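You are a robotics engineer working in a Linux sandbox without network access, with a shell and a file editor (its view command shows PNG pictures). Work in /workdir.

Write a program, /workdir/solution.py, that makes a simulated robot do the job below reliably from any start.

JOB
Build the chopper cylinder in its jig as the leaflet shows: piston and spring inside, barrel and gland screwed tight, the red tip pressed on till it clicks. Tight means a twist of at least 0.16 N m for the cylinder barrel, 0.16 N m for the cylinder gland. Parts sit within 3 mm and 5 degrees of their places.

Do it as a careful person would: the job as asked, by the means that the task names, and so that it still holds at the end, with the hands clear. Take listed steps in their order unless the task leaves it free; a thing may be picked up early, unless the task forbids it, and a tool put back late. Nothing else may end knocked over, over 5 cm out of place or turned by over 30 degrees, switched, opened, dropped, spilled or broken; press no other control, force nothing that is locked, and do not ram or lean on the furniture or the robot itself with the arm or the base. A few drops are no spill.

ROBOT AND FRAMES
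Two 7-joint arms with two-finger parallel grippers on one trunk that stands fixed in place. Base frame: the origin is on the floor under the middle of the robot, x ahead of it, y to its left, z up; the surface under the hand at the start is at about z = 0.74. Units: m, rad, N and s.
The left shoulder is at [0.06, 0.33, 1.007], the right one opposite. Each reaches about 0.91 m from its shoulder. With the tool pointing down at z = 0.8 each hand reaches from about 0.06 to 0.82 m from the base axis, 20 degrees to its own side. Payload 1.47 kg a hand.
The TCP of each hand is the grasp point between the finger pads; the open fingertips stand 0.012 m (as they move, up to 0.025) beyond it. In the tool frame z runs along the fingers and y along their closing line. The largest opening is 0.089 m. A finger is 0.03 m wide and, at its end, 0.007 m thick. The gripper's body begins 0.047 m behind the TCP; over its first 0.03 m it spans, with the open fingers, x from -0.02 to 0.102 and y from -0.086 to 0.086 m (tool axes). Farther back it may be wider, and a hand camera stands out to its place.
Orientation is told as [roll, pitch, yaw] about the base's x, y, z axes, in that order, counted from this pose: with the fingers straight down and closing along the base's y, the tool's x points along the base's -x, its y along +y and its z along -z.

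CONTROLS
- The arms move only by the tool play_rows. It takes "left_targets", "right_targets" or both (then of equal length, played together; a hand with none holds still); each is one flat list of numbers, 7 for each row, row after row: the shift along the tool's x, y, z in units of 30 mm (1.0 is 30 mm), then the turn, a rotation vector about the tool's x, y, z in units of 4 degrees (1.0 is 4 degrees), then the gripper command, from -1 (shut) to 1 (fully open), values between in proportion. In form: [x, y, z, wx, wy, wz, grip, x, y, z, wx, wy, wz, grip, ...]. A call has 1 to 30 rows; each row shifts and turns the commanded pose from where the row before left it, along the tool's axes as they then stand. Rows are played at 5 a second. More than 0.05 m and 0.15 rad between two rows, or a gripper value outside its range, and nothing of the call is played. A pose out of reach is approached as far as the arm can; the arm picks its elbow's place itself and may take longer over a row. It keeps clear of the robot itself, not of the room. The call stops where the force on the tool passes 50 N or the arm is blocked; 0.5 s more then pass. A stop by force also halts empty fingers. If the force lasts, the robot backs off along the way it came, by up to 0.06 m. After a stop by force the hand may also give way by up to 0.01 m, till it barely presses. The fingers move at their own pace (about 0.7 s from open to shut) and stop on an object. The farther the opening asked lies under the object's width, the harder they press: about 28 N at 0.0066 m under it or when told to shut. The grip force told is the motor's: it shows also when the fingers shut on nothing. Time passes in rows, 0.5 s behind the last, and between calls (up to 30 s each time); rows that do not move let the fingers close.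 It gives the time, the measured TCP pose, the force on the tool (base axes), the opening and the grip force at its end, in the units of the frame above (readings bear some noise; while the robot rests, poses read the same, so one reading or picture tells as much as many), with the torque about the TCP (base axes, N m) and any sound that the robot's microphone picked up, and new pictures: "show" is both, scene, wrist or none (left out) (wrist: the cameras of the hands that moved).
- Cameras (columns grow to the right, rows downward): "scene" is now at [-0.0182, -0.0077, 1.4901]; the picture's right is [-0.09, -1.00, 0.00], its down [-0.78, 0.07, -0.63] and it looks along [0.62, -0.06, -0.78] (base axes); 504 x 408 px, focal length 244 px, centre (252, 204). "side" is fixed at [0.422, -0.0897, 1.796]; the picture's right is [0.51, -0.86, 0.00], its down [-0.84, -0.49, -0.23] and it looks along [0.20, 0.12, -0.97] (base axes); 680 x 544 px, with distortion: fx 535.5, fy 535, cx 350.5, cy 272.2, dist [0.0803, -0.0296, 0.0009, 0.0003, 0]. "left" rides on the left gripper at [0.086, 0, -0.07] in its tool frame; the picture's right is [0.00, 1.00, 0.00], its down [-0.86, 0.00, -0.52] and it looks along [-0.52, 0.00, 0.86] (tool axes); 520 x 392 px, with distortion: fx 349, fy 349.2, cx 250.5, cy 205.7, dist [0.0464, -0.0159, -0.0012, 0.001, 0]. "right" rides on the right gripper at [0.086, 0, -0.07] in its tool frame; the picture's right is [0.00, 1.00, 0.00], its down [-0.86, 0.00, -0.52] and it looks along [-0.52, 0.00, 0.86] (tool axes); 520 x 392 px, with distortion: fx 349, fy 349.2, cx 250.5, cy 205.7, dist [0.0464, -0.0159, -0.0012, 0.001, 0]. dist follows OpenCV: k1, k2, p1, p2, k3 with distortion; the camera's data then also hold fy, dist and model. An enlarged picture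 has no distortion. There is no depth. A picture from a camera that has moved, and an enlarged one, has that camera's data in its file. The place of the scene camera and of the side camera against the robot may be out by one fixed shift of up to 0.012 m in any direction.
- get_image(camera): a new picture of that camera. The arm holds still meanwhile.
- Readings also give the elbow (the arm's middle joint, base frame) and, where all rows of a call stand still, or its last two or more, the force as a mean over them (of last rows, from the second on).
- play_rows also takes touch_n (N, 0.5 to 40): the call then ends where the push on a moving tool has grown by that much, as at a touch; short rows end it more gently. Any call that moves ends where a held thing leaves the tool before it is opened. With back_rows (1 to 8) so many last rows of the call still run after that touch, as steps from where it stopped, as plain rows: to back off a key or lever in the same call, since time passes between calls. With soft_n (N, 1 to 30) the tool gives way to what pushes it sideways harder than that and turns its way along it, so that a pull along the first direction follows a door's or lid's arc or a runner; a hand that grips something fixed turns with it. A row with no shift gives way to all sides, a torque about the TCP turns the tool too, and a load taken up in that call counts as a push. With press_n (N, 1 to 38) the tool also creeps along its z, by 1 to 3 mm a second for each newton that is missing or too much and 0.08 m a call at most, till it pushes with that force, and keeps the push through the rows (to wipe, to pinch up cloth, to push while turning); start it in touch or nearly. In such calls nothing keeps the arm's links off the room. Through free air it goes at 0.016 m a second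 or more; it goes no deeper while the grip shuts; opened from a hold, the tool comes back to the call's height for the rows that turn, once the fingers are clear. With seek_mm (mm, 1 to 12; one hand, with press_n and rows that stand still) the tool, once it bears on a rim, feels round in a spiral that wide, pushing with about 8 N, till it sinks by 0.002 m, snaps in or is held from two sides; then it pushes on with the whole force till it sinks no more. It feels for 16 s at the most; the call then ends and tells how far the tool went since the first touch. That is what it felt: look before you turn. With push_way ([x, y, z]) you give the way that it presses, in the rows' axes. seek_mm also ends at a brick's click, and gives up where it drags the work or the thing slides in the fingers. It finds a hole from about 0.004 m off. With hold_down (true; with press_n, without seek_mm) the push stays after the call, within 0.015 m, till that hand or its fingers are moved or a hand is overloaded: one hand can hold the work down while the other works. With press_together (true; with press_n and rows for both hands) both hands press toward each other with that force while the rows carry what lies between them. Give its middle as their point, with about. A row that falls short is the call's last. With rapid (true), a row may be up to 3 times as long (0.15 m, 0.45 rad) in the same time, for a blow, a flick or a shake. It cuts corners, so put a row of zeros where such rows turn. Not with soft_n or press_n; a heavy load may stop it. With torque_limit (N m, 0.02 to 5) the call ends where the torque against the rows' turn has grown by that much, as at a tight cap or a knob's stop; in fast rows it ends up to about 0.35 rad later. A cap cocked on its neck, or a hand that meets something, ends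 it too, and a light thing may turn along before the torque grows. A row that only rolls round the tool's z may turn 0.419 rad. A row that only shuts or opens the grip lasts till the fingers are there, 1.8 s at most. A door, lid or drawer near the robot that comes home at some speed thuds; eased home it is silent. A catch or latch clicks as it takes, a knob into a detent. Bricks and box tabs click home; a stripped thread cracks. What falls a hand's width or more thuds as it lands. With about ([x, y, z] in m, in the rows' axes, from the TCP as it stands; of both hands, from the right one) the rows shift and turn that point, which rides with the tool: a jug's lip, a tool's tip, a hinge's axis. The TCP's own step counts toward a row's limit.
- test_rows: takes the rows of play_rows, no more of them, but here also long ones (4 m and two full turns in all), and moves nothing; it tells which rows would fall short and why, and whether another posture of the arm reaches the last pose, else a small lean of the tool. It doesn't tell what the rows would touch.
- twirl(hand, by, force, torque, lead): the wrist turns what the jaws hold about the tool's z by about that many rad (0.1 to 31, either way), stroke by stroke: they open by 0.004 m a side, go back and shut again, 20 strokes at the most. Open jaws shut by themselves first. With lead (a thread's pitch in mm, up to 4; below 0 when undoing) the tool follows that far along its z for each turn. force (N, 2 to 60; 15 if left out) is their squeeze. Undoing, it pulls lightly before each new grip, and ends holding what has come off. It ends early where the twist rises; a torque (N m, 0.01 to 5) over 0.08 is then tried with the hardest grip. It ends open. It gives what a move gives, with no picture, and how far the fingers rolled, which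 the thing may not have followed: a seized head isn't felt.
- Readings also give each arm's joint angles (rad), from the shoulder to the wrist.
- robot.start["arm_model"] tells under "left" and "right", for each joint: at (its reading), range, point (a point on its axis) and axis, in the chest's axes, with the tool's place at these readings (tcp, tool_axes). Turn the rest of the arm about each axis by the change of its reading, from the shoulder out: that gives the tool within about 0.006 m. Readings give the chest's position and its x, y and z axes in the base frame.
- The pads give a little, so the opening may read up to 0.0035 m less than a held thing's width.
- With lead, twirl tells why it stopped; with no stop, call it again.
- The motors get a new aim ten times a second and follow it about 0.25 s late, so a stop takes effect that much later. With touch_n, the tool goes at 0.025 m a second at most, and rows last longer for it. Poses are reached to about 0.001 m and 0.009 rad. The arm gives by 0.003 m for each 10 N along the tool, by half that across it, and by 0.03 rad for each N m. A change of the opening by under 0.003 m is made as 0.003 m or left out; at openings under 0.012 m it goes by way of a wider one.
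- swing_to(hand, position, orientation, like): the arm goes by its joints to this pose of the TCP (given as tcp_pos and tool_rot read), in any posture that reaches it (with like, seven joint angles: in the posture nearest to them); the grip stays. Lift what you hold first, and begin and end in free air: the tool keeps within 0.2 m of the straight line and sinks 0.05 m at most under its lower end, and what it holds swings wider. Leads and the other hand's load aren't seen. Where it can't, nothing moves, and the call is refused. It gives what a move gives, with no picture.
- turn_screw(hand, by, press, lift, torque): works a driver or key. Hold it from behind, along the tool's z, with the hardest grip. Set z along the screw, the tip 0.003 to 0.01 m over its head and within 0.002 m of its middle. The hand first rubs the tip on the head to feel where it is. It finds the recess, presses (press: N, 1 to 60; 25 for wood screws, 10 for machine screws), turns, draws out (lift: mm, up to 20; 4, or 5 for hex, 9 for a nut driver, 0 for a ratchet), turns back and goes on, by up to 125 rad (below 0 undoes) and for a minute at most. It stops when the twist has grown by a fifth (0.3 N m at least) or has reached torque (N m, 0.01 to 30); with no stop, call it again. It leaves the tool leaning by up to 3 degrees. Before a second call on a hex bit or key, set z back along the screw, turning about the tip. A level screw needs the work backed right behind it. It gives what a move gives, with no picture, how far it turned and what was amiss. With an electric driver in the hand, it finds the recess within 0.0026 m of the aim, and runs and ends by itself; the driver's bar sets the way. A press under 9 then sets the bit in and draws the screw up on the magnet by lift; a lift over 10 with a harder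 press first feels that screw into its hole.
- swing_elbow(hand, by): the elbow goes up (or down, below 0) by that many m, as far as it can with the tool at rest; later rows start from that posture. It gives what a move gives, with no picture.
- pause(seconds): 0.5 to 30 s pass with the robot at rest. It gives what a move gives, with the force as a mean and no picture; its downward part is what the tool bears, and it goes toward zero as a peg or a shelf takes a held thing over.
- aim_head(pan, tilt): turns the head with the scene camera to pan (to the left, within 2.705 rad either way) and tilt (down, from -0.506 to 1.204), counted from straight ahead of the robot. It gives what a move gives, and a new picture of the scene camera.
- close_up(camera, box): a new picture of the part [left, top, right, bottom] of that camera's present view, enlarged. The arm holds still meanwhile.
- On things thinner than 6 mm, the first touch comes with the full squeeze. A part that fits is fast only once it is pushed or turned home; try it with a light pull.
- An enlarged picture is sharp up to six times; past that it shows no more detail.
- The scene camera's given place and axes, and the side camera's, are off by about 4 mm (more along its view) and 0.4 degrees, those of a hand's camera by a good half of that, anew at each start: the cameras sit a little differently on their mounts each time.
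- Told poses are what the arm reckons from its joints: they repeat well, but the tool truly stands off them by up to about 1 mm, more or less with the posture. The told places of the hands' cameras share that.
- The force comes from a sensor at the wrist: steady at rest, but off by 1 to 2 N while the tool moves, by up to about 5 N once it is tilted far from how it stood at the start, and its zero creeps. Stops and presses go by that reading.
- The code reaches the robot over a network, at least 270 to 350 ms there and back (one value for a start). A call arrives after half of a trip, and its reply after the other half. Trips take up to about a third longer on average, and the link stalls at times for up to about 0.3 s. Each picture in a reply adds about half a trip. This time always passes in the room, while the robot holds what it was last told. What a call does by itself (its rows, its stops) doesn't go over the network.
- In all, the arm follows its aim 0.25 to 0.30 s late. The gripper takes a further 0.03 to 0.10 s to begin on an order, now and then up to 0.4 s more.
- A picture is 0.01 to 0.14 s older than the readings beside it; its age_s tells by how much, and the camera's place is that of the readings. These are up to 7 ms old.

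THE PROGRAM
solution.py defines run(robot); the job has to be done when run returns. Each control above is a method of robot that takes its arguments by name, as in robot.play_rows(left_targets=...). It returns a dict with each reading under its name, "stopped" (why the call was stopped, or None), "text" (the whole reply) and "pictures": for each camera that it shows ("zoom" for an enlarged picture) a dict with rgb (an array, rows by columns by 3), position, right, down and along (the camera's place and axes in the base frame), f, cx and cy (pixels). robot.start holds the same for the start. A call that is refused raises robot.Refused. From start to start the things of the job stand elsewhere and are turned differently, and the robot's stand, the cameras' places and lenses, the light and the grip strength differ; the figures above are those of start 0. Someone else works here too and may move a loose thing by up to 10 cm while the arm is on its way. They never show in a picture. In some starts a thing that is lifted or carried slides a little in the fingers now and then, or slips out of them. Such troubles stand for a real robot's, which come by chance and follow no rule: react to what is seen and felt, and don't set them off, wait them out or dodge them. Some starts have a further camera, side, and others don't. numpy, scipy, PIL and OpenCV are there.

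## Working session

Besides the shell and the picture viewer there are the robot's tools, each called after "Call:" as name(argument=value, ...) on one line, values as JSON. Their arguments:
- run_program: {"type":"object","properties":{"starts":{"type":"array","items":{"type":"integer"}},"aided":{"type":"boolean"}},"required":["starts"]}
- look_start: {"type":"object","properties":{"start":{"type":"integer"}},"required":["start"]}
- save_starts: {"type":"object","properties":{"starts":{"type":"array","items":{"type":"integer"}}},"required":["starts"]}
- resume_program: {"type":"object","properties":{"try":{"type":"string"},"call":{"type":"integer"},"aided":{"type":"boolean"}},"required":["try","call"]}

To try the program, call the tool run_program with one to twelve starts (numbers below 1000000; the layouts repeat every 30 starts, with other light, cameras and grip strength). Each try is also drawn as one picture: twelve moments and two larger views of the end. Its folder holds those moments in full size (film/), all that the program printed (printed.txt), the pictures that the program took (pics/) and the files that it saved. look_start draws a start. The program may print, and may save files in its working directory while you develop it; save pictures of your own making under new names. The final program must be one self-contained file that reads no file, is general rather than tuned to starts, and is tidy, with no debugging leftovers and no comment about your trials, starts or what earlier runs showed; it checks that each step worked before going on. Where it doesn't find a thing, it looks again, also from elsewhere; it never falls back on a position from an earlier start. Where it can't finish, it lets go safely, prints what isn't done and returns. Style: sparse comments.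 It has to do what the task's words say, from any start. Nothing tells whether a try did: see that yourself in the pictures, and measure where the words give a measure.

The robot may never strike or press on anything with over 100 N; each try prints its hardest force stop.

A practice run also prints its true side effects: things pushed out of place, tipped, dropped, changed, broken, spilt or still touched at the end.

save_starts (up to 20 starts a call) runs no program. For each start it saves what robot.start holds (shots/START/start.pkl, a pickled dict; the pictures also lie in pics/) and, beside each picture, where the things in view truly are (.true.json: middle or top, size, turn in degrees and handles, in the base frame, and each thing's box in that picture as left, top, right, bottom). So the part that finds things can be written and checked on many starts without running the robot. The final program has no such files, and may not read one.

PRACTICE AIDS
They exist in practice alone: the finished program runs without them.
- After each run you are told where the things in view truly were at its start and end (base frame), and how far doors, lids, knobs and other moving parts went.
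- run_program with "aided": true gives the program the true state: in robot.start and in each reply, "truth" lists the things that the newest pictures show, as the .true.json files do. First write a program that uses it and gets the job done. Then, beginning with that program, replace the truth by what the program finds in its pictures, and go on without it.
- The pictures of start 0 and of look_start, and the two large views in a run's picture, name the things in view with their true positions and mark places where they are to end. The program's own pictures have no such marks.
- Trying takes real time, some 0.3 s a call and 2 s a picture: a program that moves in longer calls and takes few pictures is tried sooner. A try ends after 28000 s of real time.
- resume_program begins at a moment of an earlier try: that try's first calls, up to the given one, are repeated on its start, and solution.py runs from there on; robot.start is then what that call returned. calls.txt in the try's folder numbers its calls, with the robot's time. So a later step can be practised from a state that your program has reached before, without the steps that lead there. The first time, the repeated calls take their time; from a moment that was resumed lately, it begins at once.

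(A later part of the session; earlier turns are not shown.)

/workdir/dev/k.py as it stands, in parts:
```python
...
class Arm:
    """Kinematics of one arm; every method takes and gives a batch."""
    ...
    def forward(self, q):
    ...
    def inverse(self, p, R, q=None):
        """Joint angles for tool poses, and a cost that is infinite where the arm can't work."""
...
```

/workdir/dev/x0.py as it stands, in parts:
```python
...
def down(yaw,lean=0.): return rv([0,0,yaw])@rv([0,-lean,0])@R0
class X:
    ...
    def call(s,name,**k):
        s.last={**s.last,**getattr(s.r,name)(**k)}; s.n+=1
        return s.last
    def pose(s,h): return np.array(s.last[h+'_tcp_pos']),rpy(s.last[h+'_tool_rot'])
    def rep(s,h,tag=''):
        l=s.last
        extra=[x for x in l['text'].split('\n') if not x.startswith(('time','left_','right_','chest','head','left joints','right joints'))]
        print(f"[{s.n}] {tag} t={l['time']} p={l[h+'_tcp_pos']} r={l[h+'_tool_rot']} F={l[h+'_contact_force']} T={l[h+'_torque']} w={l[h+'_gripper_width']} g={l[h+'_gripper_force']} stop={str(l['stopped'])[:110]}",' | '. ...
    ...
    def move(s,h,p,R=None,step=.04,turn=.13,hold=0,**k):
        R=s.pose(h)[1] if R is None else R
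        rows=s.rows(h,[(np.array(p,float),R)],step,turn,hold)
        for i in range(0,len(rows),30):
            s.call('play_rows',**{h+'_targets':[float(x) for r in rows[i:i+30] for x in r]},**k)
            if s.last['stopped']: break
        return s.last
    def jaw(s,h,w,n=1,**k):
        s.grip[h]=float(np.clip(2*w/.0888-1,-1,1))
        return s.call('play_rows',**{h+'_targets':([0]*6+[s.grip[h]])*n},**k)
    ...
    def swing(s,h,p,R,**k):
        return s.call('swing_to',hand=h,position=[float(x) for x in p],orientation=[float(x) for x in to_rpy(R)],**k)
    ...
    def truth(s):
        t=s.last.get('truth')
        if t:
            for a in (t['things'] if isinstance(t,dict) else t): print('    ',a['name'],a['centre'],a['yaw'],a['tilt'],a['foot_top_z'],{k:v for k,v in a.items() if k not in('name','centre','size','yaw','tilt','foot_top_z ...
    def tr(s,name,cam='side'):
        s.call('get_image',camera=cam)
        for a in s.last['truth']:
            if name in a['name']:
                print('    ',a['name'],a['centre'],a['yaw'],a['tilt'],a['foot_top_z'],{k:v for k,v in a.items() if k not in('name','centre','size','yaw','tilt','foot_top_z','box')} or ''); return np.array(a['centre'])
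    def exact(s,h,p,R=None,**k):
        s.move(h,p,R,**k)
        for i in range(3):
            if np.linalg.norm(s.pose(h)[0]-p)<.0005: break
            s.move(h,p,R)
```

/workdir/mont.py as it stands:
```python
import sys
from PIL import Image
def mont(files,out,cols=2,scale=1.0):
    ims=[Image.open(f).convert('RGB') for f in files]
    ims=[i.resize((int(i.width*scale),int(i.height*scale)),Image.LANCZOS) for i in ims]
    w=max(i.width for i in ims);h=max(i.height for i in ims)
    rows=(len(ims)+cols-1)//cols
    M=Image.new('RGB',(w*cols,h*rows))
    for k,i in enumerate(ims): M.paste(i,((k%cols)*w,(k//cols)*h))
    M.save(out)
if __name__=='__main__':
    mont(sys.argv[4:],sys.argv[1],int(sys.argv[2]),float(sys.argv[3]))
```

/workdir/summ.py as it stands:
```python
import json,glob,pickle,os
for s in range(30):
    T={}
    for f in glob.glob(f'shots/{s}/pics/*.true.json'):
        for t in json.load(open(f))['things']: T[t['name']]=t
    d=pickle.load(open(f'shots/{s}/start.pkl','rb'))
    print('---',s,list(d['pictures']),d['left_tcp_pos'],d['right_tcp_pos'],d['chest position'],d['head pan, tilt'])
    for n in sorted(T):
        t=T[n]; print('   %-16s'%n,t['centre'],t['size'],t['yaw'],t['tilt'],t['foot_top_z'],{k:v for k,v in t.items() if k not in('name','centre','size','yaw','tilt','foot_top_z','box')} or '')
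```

```bash
cd /workdir; python3 mont.py m.png 4 0.62 runs/006_start0/z0.png runs/006_start0/z1.png runs/006_start0/z3.png runs/007_start0/a{1,2}.png runs/008_start0/a{0,1,2,3,4,5,6,7,8,9}.png runs/009_start0/b1.png
```

```text
(no output)
```

View /workdir/m.png

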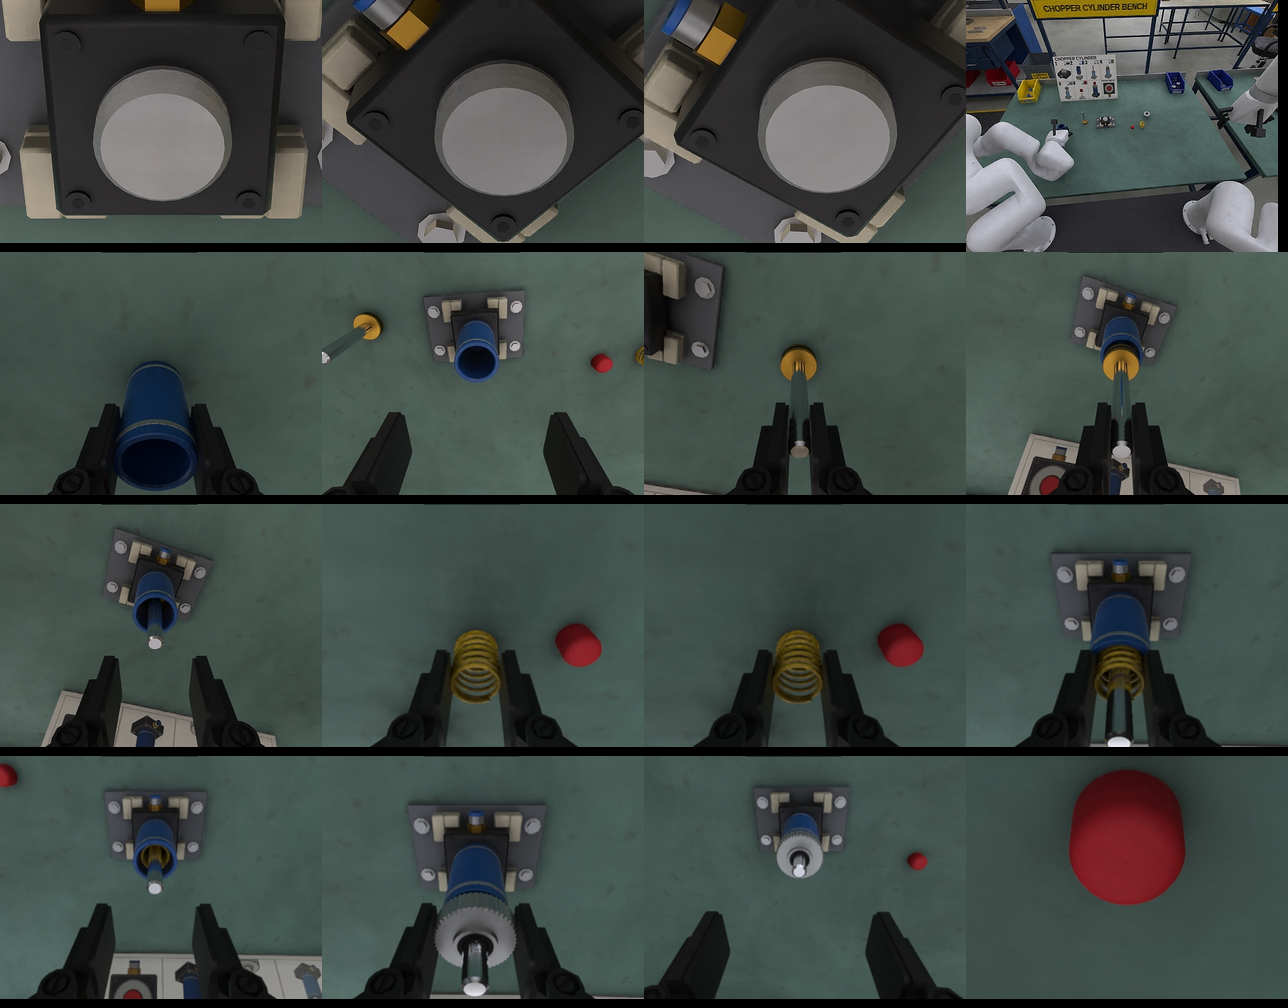

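```bash
cd /workdir; cut -c1-330 runs/010_start21/printed.txt | tail -22; python3 summ.py 2>/dev/null | grep -A7 -E "^--- (20|21) "; cat runs/011_start1/tile0.json | cut -c1-500; echo; cat runs/011_start1/tile1.json | cut -c1-500; echo; cat runs/011_start1/scene.json | cut -c1-500; grep -n -i "twirl" runs/00[789]*/calls.txt | cut -c1-260 | head
```

```text
  File "<frozen runpy>", line 203, in _run_module_as_main
  File "<frozen runpy>", line 88, in _run_code
  File "solution.py", line 219, in run
    go(h,S+[0,0,.12]-R2@off,R2); x.move(h,S+[0,0,.01]-R2@off,R2); x.look('scene','a1')
    ~~^^^^^^^^^^^^^^^^^^^^^^^^^
  File "solution.py", line 195, in go
    x.swing(h,p,R,like=[float(v) for v in q[0]]); x.rep(h,'go'); print('    ',q[0].round(2),c,x.last[h+'_joint angles'])
    ~~~~~~~^^^^^^^^^^^^^^^^^^^^^^^^^^^^^^^^^^^^^
  File "solution.py", line 160, in swing
    return s.call('swing_to',hand=h,position=[float(x) for x in p],orientation=[float(x) for x in to_rpy(R)],**k)
           ~~~~~~^^^^^^^^^^^^^^^^^^^^^^^^^^^^^^^^^^^^^^^^^^^^^^^^^^^^^^^^^^^^^^^^^^^^^^^^^^^^^^^^^^^^^^^^^^^^^^^^
  File "solution.py", line 130, in call
    s.last={**s.last,**getattr(s.r,name)(**k)}; s.n+=1
                       ~~~~~~~~~~~~~~~~~^^^^^
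           ~~~~~~~~~~~~^^
Refused: it found no way there; nothing moved
--- 20 ['scene', 'right', 'left', 'side'] [0.4331, 0.1642, 1.0256] [0.4271, -0.1765, 1.0387] [0.0002, 0.0, 1.0071] [0.061, 0.796]
   cylinder barrel  [0.692, -0.164, 0.76] [0.04, 0.04, 0.07] 24.0 90 [0.74, 0.78] 
   cylinder foot    [0.673, 0.0, 0.768] [0.054, 0.067, 0.032] -90.0 0 [0.752, 0.784] 
   cylinder gland   [0.558, -0.224, 0.753] [0.044, 0.044, 0.026] -100.0 0 [0.74, 0.765] 
   piston with rod  [0.745, 0.172, 0.792] [0.031, 0.031, 0.104] -137.0 0 [0.74, 0.844] 
   return spring    [0.635, -0.25, 0.758] [0.028, 0.028, 0.036] -36.0 0 [0.74, 0.776] 
   rod tip          [0.652, 0.123, 0.749] [0.022, 0.022, 0.018] -36.0 0 [0.74, 0.758] 
--- 21 ['scene', 'right', 'left', 'side'] [0.4319, 0.1663, 1.0702] [0.4351, -0.159, 1.0677] [0.0002, 0.0001, 1.0069] [0.058, 0.852]
   cylinder barrel  [0.576, 0.165, 0.76] [0.04, 0.04, 0.07] -176.0 90 [0.74, 0.78] 
   cylinder foot    [0.723, -0.05, 0.768] [0.054, 0.067, 0.032] -90.0 0 [0.752, 0.784] 
   cylinder gland   [0.63, -0.039, 0.753] [0.044, 0.044, 0.026] 136.0 0 [0.74, 0.765] 
   piston with rod  [0.635, 0.271, 0.792] [0.031, 0.031, 0.104] -57.0 0 [0.74, 0.844] 
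   return spring    [0.747, -0.16, 0.758] [0.028, 0.028, 0.036] 133.0 0 [0.74, 0.776] 
   rod tip          [0.522, -0.24, 0.749] [0.022, 0.022, 0.018] -150.0 0 [0.74, 0.758] 
--- 22 ['scene', 'right', 'left', 'side'] [0.4019, 0.2298, 1.1042] [0.4222, -0.1895, 1.0385] [0.0, -0.0, 1.0068] [-0.038, 0.684]
{"position": [-0.0151, 0.0001, 1.4939], "right": [0.0012, -1.0, 0.0], "down": [-0.7519, -0.0009, -0.6592], "along": [0.6592, 0.0008, -0.7519], "f": 660.3, "cx": 439.8, "cy": 301.9, "age_s": 0.038, "read": {"stopped": null, "time": 7.6, "left_tcp_pos": [0.2482, 0.5484, 0.9976], "left_tool_rot": [0.009, 0.005, 1.478], "left_contact_force": [0.1, 0.0, 0.1], "left_torque": [0.0, 0.02, 0.0], "left_gripper_width": 0.0887, "left_gripper_force": 0.1, "left_joint angles": [-0.798, -0.651, -0.047, 2.52, -

{"position": [-0.0151, 0.0001, 1.4939], "right": [0.0012, -1.0, 0.0], "down": [-0.7519, -0.0009, -0.6592], "along": [0.6592, 0.0008, -0.7519], "f": 660.3, "cx": 64.2, "cy": 301.9, "age_s": 0.031, "read": {"stopped": null, "time": 7.6, "left_tcp_pos": [0.2482, 0.5484, 0.9976], "left_tool_rot": [0.009, 0.005, 1.478], "left_contact_force": [0.1, 0.0, 0.1], "left_torque": [0.0, 0.02, 0.0], "left_gripper_width": 0.0887, "left_gripper_force": 0.1, "left_joint angles": [-0.798, -0.651, -0.047, 2.52, -0

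{"position": [-0.0151, 0.0001, 1.4939], "right": [0.0013, -1.0, 0.0], "down": [-0.7519, -0.001, -0.6592], "along": [0.6592, 0.0009, -0.7519], "f": 205.7, "cx": 252.0, "cy": 204.0, "age_s": 0.035, "read": {"stopped": null, "time": 7.6, "left_tcp_pos": [0.2482, 0.5484, 0.9976], "left_tool_rot": [0.009, 0.005, 1.478], "left_contact_force": [0.1, 0.0, 0.1], "left_torque": [0.0, 0.02, 0.0], "left_gripper_width": 0.0887, "left_gripper_force": 0.1, "left_joint angles": [-0.798, -0.651, -0.047, 2.52, -0
runs/007_start0/calls.txt:35:35 66.3 s twirl
runs/007_start0/calls.txt:37:37 90.4 s twirl
runs/007_start0/calls.txt:39:39 114.4 s twirl
runs/007_start0/calls.txt:41:41 138.5 s twirl
runs/007_start0/calls.txt:43:43 162.5 s twirl
runs/007_start0/calls.txt:45:45 186.6 s twirl
runs/008_start0/calls.txt:35:35 66.3 s twirl
runs/008_start0/calls.txt:37:37 90.4 s twirl
runs/008_start0/calls.txt:39:39 114.4 s twirl
runs/008_start0/calls.txt:41:41 138.5 s twirl
```

```bash
cd /workdir/dev; cat > e7.py <<'EOF'
def run(robot):
    x=X(robot)
    A={h:Arm(robot.start['arm_model'][h],np.array([0,0,1.007])) for h in('left','right')}
    def leg(h,q0,q1,p=None,R=None,d=0):
        if p is None:
            p,R=[a[0] for a in A[h].forward(q1[None])[:2]]
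        try:
            t=x.last['time'];x.swing(h,p,R,like=[float(v) for v in q1]); print('   leg',q0.round(2),q1.round(2),'got',x.last[h+'_joint angles'],round(x.last['time']-t,1),x.last['stopped'])
        except robot.Refused as e:
            print('   refused',q0.round(2),q1.round(2),e)
            if d>3: raise
            m=(q0+q1)/2; leg(h,q0,m,d=d+1); leg(h,m,q1,p,R,d+1)
    def go(h,p,R):
        q,c=A[h].inverse(np.array([p],float),np.array([R])); q0=np.array(x.last[h+'_joint angles'])
        print('go',c,A[h].forward(np.linspace(q0,q[0],7))[0].round(2).tolist())
        leg(h,q0,q[0],p,R)
    go('right',[.25,-.55,1.0],down(0)); go('left',[.25,.55,1.0],down(0.2+np.pi/2))
    h='left'; B=np.array([.576,.165,.76]); R=down(np.radians(4),.52)
    x.jaw(h,.066); go(h,B-.08*R[:,2],R)
    x.move(h,B-.009*R[:,2],R,step=.02,touch_n=5); x.jaw(h,0); x.rep(h,'shut')
    p,R=x.pose(h); off=R.T@(B-p); x.move(h,p+[0,0,.2])
    S=np.array([.50,.06,.775]); R2=down(np.radians(180-32),.52-np.pi/2)
    go(h,S+[0,0,.12]-R2@off,R2); x.move(h,S+[0,0,.01]-R2@off,R2)
    x.move(h,S+[0,0,-.004]-R2@off,R2,step=.002,touch_n=3); x.rep(h,'touch'); x.jaw(h,.07)
    x.move(h,x.pose(h)[0]-.07*R2[:,2]+[0,0,.02]); x.move(h,x.pose(h)[0]+[0,0,.12]); B=x.tr('barrel',h)
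    go(h,[.25,.55,1.0],down(0.2+np.pi/2))
    h='right'; lean=-.2; y0=np.radians(203); R=down(y0,lean); ref=np.array([0,0,.014])
    go(h,B+[0,0,.021]-R@ref-.08*R[:,2],R); x.exact(h,B+[0,0,.021]-R@ref,R); x.jaw(h,0); x.rep(h,'shut')
    x.move(h,x.pose(h)[0]+[0,0,.06]); F=np.array([.73,-.05,.784])
    R=down(y0+.8,lean)
    x.move(h,F+[0,0,.066]-R@ref,R); x.exact(h,F+[0,0,.062]-R@ref,R); x.rep(h,'over'); x.tr('barrel',h)
    x.move(h,F+[0,0,.045]-R@ref,R,step=.002,touch_n=3); x.rep(h,'touch'); x.tr('barrel',h)
    G=np.r_[F[:2],(x.pose(h)[0]+R@ref)[2]]
    def arc(a,b,z0,z1,step,**k):
        n=int(np.ceil(abs(b-a)/step)); path=[]
        for i in range(1,n+1):
            R=down(y0+a+(b-a)*i/n,lean); path.append((np.r_[G[:2],z0+(z1-z0)*i/n]-R@ref,R))
        rows=x.rows(h,path,turn=.149)
        return x.call('play_rows',**{h+'_targets':[float(v) for r in rows for v in r]},**k)
    ang=lambda:np.arctan2(-x.pose(h)[1][1,0],-x.pose(h)[1][0,0])%(2*np.pi)-y0
    for i in range(20):
        r=arc(ang(),-.8,G[2],G[2]-.0004,.12,torque_limit=.1); x.rep(h,'stroke')
        if r['stopped']: break
        G[2]-=.0004
        x.jaw(h,.05); arc(ang(),.8,G[2],G[2],.13); x.jaw(h,0)
        if i%3==0: x.tr('barrel',h)
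    x.tr('barrel',h)
    x.jaw(h,.05); arc(ang(),.8,G[2],G[2],.13); x.jaw(h,0); x.rep(h,'regrip'); a=.8
    for i in range(24):
        arc(a,a-.05,G[2],G[2],.025); a-=.05; l=x.last; print('step',round(ang(),3),l[h+'_contact_force'],l[h+'_torque'],l['stopped'],[t for t in l['text'].split('\n') if 'heard' in t])
        if i%3==2: x.tr('barrel',h)
    x.truth()
EOF
cat k.py x0.py e7.py > ../solution.py
```

```text
(no output)
```

Call:
run_program(starts=[21], aided=true)

```text
start 21: the program ran to its end; ended at 237 s after 118 calls; force stops 0; side effects: chopper barrel is still touched; picture: runs/012_start21/film.png
truly, at the start (base frame, m): piston with rod middle [0.635, 0.271, 0.792], turned -57.0 degrees; return spring middle [0.747, -0.16, 0.758], turned 133.0 degrees; cylinder barrel middle [0.576, 0.165, 0.76], turned -176.0 degrees; cylinder gland middle [0.63, -0.039, 0.753], turned 136.0 degrees; rod tip middle [0.522, -0.24, 0.749], turned -150.0 degrees; cylinder foot middle [0.723, -0.05, 0.768], turned -90.0 degrees
truly, at the end (base frame, m): piston with rod middle [0.635, 0.271, 0.792], turned -57.0 degrees; return spring middle [0.747, -0.16, 0.758], turned 133.0 degrees; cylinder barrel middle [0.731, -0.05, 0.81], turned -167.0 degrees; cylinder gland middle [0.63, -0.039, 0.753], turned 136.0 degrees; rod tip middle [0.522, -0.24, 0.749], turned -150.0 degrees; cylinder foot middle [0.724, -0.05, 0.769], turned -91.0 degrees; leaflet middle [1.022, -0.13, 0.873], turned -107.0 degrees
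.774, 0.844] 
[84] regrip t=200.8 p=[0.7291, -0.0526, 0.8447] r=[0.0, 0.202, -1.942] F=[-0.2, 0.2, 0.1] T=[-0.02, 0.02, -0.01] w=0.0392 g=27.5 stop=None 
step 0.755 [-0.8, -1.0, 2.2] [-0.02, 0.03, 0.12] None []
step 0.696 [0.5, -0.1, 2.7] [-0.06, 0.0, 0.18] None []
step 0.649 [0.1, -0.2, 3.6] [-0.11, 0.04, 0.21] None []
     cylinder barrel [0.73, -0.05, 0.809] -155.0 0 [0.774, 0.844] 
step 0.605 [0.0, 0.0, 3.2] [-0.08, 0.07, 0.25] None []
step 0.551 [-0.6, -0.5, 5.2] [-0.12, 0.07, 0.27] None []
step 0.499 [-0.9, -0.6, 5.3] [-0.07, 0.1, 0.29] None []
     cylinder barrel [0.73, -0.05, 0.809] -164.0 0 [0.774, 0.844] 
step 0.45 [-0.1, -0.9, 4.4] [-0.29, -0.21, 0.27] None []
step 0.401 [0.5, -0.6, 5.5] [-0.28, -0.11, 0.38] None []
step 0.356 [1.9, -0.8, 4.8] [-0.05, -0.05, 0.53] None []
     cylinder barrel [0.73, -0.05, 0.809] -167.0 0 [0.774, 0.844] 
step 0.295 [2.9, 0.0, 4.7] [-0.03, -0.02, 0.41] None []
step 0.251 [2.1, -0.7, 4.8] [-0.08, -0.02, 0.36] None []
step 0.197 [2.6, -0.9, 4.9] [-0.04, 0.0, 0.3] None []
     cylinder barrel [0.73, -0.05, 0.809] -167.0 0 [0.774, 0.844] 
step 0.148 [-0.2, -1.8, 5.0] [-0.06, 0.05, 0.21] None []
step 0.099 [1.7, -1.6, 3.7] [-0.11, -0.02, 0.23] None []
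step 0.052 [0.5, -1.8, 2.8] [-0.1, 0.06, 0.2] None []
     cylinder barrel [0.73, -0.05, 0.809] -167.0 0 [0.774, 0.844] 
step 0.007 [1.0, -2.5, 2.0] [-0.09, 0.04, 0.37] None []
step -0.051 [4.1, -1.8, 0.3] [-0.16, -0.07, 0.57] None []
step -0.101 [3.4, -1.7, -0.2] [-0.13, -0.07, 0.4] None []
     cylinder barrel [0.73, -0.05, 0.809] -167.0 0 [0.774, 0.844] 
step -0.152 [1.1, -3.0, 0.2] [-0.2, 0.02, 0.33] None []
step -0.204 [2.0, -2.7, -0.6] [-0.16, -0.05, 0.31] None []
step -0.253 [0.8, -2.0, -1.1] [-0.25, -0.04, 0.27] None []
     cylinder barrel [0.73, -0.05, 0.809] -167.0 0 [0.774, 0.845] 
step -0.295 [-1.0, -2.9, -1.4] [-0.29, 0.04, 0.23] None []
step -0.348 [-1.1, -2.3, -1.2] [-0.23, 0.07, 0.28] None []
step -0.396 [-2.4, -2.7, -1.1] [-0.21, 0.11, 0.53] None []
     cylinder barrel [0.731, -0.05, 0.81] -167.0 2 [0.774, 0.846] 
     piston with rod [0.635, 0.271, 0.792] -57.0 0 [0.74, 0.844] 
     return spring [0.747, -0.16, 0.758] 133.0 0 [0.74, 0.776] 
     cylinder barrel [0.731, -0.05, 0.81] -167.0 2 [0.774, 0.846] 
     cylinder gland [0.63, -0.039, 0.753] 136.0 0 [0.74, 0.765] 
     rod tip [0.522, -0.24, 0.749] -150.0 0 [0.74, 0.758] 
     cylinder foot [0.724, -0.05, 0.769] -91.0 2 [0.752, 0.786] 
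     leaflet [1.022, -0.13, 0.873] -107.0 0 [0.74, 1.005]
```

```bash
cd /workdir; cut -c1-230 runs/012_start21/printed.txt | head -62 | grep -v "^go"
```

```text
   leg [ 1.49 -0.39 -0.88  1.98 -0.3   1.43 -2.44] [-0.86 -0.65  0.    2.52 -0.    1.28  2.28] got [-0.859, -0.649, -0.002, 2.515, 0.002, 1.276, 2.279] 6.2 None
   leg [ 0.69 -0.26 -0.24  2.   -0.06  1.39 -2.67] [-0.86 -0.65  0.    2.52 -0.    1.28 -2.23] got [-0.805, -0.653, -0.045, 2.519, -0.028, 1.274, -2.197] 2.7 None
   leg [-0.8  -0.65 -0.04  2.52 -0.03  1.27 -2.2 ] [ 0.52  0.19 -0.23  2.4  -1.06  0.16 -1.75] got [0.487, 0.187, -0.197, 2.395, -1.079, 0.166, -1.731] 2.6 None
[6] shut t=18.1 p=[0.572, 0.1651, 0.7687] r=[0.0, -0.518, 0.067] F=[1.4, -0.3, 3.5] T=[-0.08, -0.02, -0.01] w=0.04 g=27.5 stop=None 
   refused [ 0.28 -0.04  0.06  2.26 -0.44  0.48 -2.37] [ 0.54  0.24  0.    2.73 -0.02 -0.88  0.  ] it found no way there; nothing moved
   refused [ 0.28 -0.04  0.06  2.26 -0.44  0.48 -2.37] [ 0.41  0.1   0.03  2.5  -0.23 -0.2  -1.19] it found no way there; nothing moved
   leg [ 0.28 -0.04  0.06  2.26 -0.44  0.48 -2.37] [ 0.35  0.03  0.05  2.38 -0.34  0.14 -1.78] got [0.316, 0.028, 0.08, 2.381, -0.353, 0.141, -1.765] 2.4 None
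   leg [ 0.35  0.03  0.05  2.38 -0.34  0.14 -1.78] [ 0.41  0.1   0.03  2.5  -0.23 -0.2  -1.19] got [0.361, 0.096, 0.091, 2.499, -0.192, -0.199, -1.22] 1.9 None
   leg [ 0.41  0.1   0.03  2.5  -0.23 -0.2  -1.19] [ 0.54  0.24  0.    2.73 -0.02 -0.88  0.  ] got [0.539, 0.234, 0.002, 2.73, -0.017, -0.871, 0.0] 2.7 None
[12] touch t=31.5 p=[0.4924, 0.0644, 0.7791] r=[0.009, 1.054, 2.59] F=[-0.1, -0.1, 0.6] T=[0.02, 0.06, -0.01] w=0.04 g=28.1 stop=stopped in row 8 (left hand): the force on the tool changed by as much as was asked; the commanded po
     cylinder barrel [0.5, 0.06, 0.775] 148.0 0 [0.74, 0.81] 
   leg [ 0.51 -0.16  0.02  2.95 -0.05 -0.7   0.03] [-0.86 -0.65  0.    2.52 -0.    1.28 -2.23] got [-0.801, -0.649, -0.047, 2.513, -0.026, 1.279, -2.203] 4.1 None
   leg [-0.86 -0.65 -0.    2.52  0.    1.28  2.28] [ 0.78  0.29 -0.03  1.96 -0.1   0.7   0.42] got [0.763, 0.295, -0.009, 1.957, -0.106, 0.709, 0.429] 3.1 None
[22] shut t=49.8 p=[0.4976, 0.059, 0.8098] r=[0.002, 0.194, -2.744] F=[0.2, 0.2, -0.2] T=[-0.02, 0.02, -0.01] w=0.0392 g=28.0 stop=None 
[28] over t=58.0 p=[0.7287, -0.0514, 0.8599] r=[0.007, 0.194, -1.937] F=[0.1, 0.0, -0.7] T=[-0.01, 0.02, -0.01] w=0.0392 g=27.8 stop=None 
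     cylinder barrel [0.73, -0.049, 0.825] -166.0 0 [0.79, 0.86] 
[30] touch t=60.9 p=[0.7293, -0.0524, 0.8486] r=[-0.003, 0.197, -1.939] F=[-0.4, 0.2, 0.0] T=[-0.06, -0.02, -0.01] w=0.0392 g=28.1 stop=stopped in row 8 (right hand): the force on the tool changed by as much as was asked; the comm
     cylinder barrel [0.73, -0.05, 0.814] -166.0 0 [0.779, 0.849] 
[32] stroke t=65.9 p=[0.7276, -0.0492, 0.8484] r=[0.002, 0.199, 2.749] F=[0.2, -1.0, -2.7] T=[-0.13, 0.02, 0.01] w=0.0392 g=27.7 stop=None 
     cylinder barrel [0.73, -0.05, 0.813] 103.0 0 [0.778, 0.848] 
[37] stroke t=78.6 p=[0.727, -0.0491, 0.8484] r=[0.0, 0.201, 2.749] F=[0.9, 0.6, 2.7] T=[-0.06, 0.06, 0.02] w=0.0392 g=28.1 stop=None 
[41] stroke t=89.9 p=[0.7271, -0.0495, 0.8474] r=[-0.007, 0.205, 2.74] F=[1.4, 0.0, 0.3] T=[0.04, -0.08, -0.02] w=0.0392 g=28.3 stop=None 
[45] stroke t=100.8 p=[0.7271, -0.0491, 0.8471] r=[0.0, 0.201, 2.74] F=[0.5, -1.2, 0.2] T=[-0.28, 0.06, -0.01] w=0.0396 g=27.9 stop=None 
     cylinder barrel [0.73, -0.05, 0.812] -171.0 0 [0.777, 0.847] 
[50] stroke t=113.0 p=[0.7278, -0.0494, 0.8474] r=[-0.002, 0.202, 2.74] F=[0.2, 0.4, 2.8] T=[-0.04, 0.04, 0.0] w=0.0396 g=27.9 stop=None 
[54] stroke t=124.9 p=[0.7272, -0.0493, 0.8464] r=[0.0, 0.201, 2.747] F=[0.1, 0.1, 0.0] T=[-0.02, 0.04, 0.0] w=0.0396 g=27.7 stop=None 
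[58] stroke t=136.4 p=[0.7271, -0.0485, 0.8464] r=[0.0, 0.2, 2.745] F=[1.3, -0.2, 0.2] T=[0.02, 0.02, 0.02] w=0.0396 g=27.7 stop=None 
     cylinder barrel [0.73, -0.05, 0.811] -85.0 0 [0.776, 0.846] 
[63] stroke t=149.0 p=[0.7273, -0.0493, 0.8451] r=[0.002, 0.201, 2.748] F=[1.4, 1.1, 0.0] T=[-0.02, 0.06, -0.01] w=0.04 g=27.6 stop=None 
[67] stroke t=161.4 p=[0.7272, -0.0494, 0.8456] r=[-0.005, 0.201, 2.74] F=[0.9, 0.3, 0.1] T=[0.0, 0.05, -0.01] w=0.04 g=27.2 stop=None 
[71] stroke t=173.0 p=[0.7274, -0.0496, 0.8444] r=[-0.007, 0.201, 2.742] F=[1.2, 0.2, 0.0] T=[-0.06, 0.05, -0.01] w=0.04 g=27.4 stop=None 
     cylinder barrel [0.729, -0.05, 0.81] 2.0 0 [0.775, 0.845] 
[76] stroke t=185.9 p=[0.7271, -0.049, 0.8449] r=[0.0, 0.206, 2.749] F=[1.8, 0.1, 0.1] T=[0.04, -0.1, -0.01] w=0.04 g=27.8 stop=None 
[80] stroke t=195.3 p=[0.7273, -0.0509, 0.8444] r=[0.0, 0.202, -2.957] F=[0.9, 1.4, 1.0] T=[-0.01, -0.01, -0.16] w=0.04 g=28.2 stop=stopped in row 11 (right hand): the torque grew by the amount asked; the commanded pose is now the
     cylinder barrel [0.73, -0.05, 0.809] -147.0 0 [0.774, 0.844] 
[84] regrip t=200.8 p=[0.7291, -0.0526, 0.8447] r=[0.0, 0.202, -1.942] F=[-0.2, 0.2, 0.1] T=[-0.02, 0.02, -0.01] w=0.0392 g=27.5 stop=None 
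step 0.755 [-0.8, -1.0, 2.2] [-0.02, 0.03, 0.12] None []
step 0.696 [0.5, -0.1, 2.7] [-0.06, 0.0, 0.18] None []
step 0.649 [0.1, -0.2, 3.6] [-0.11, 0.04, 0.21] None []
     cylinder barrel [0.73, -0.05, 0.809] -155.0 0 [0.774, 0.844] 
step 0.605 [0.0, 0.0, 3.2] [-0.08, 0.07, 0.25] None []
step 0.551 [-0.6, -0.5, 5.2] [-0.12, 0.07, 0.27] None []
step 0.499 [-0.9, -0.6, 5.3] [-0.07, 0.1, 0.29] None []
     cylinder barrel [0.73, -0.05, 0.809] -164.0 0 [0.774, 0.844] 
step 0.45 [-0.1, -0.9, 4.4] [-0.29, -0.21, 0.27] None []
step 0.401 [0.5, -0.6, 5.5] [-0.28, -0.11, 0.38] None []
step 0.356 [1.9, -0.8, 4.8] [-0.05, -0.05, 0.53] None []
     cylinder barrel [0.73, -0.05, 0.809] -167.0 0 [0.774, 0.844] 
step 0.295 [2.9, 0.0, 4.7] [-0.03, -0.02, 0.41] None []
step 0.251 [2.1, -0.7, 4.8] [-0.08, -0.02, 0.36] None []
step 0.197 [2.6, -0.9, 4.9] [-0.04, 0.0, 0.3] None []
     cylinder barrel [0.73, -0.05, 0.809] -167.0 0 [0.774, 0.844] 
step 0.148 [-0.2, -1.8, 5.0] [-0.06, 0.05, 0.21] None []
step 0.099 [1.7, -1.6, 3.7] [-0.11, -0.02, 0.23] None []
step 0.052 [0.5, -1.8, 2.8] [-0.1, 0.06, 0.2] None []
     cylinder barrel [0.73, -0.05, 0.809] -167.0 0 [0.774, 0.844] 
```

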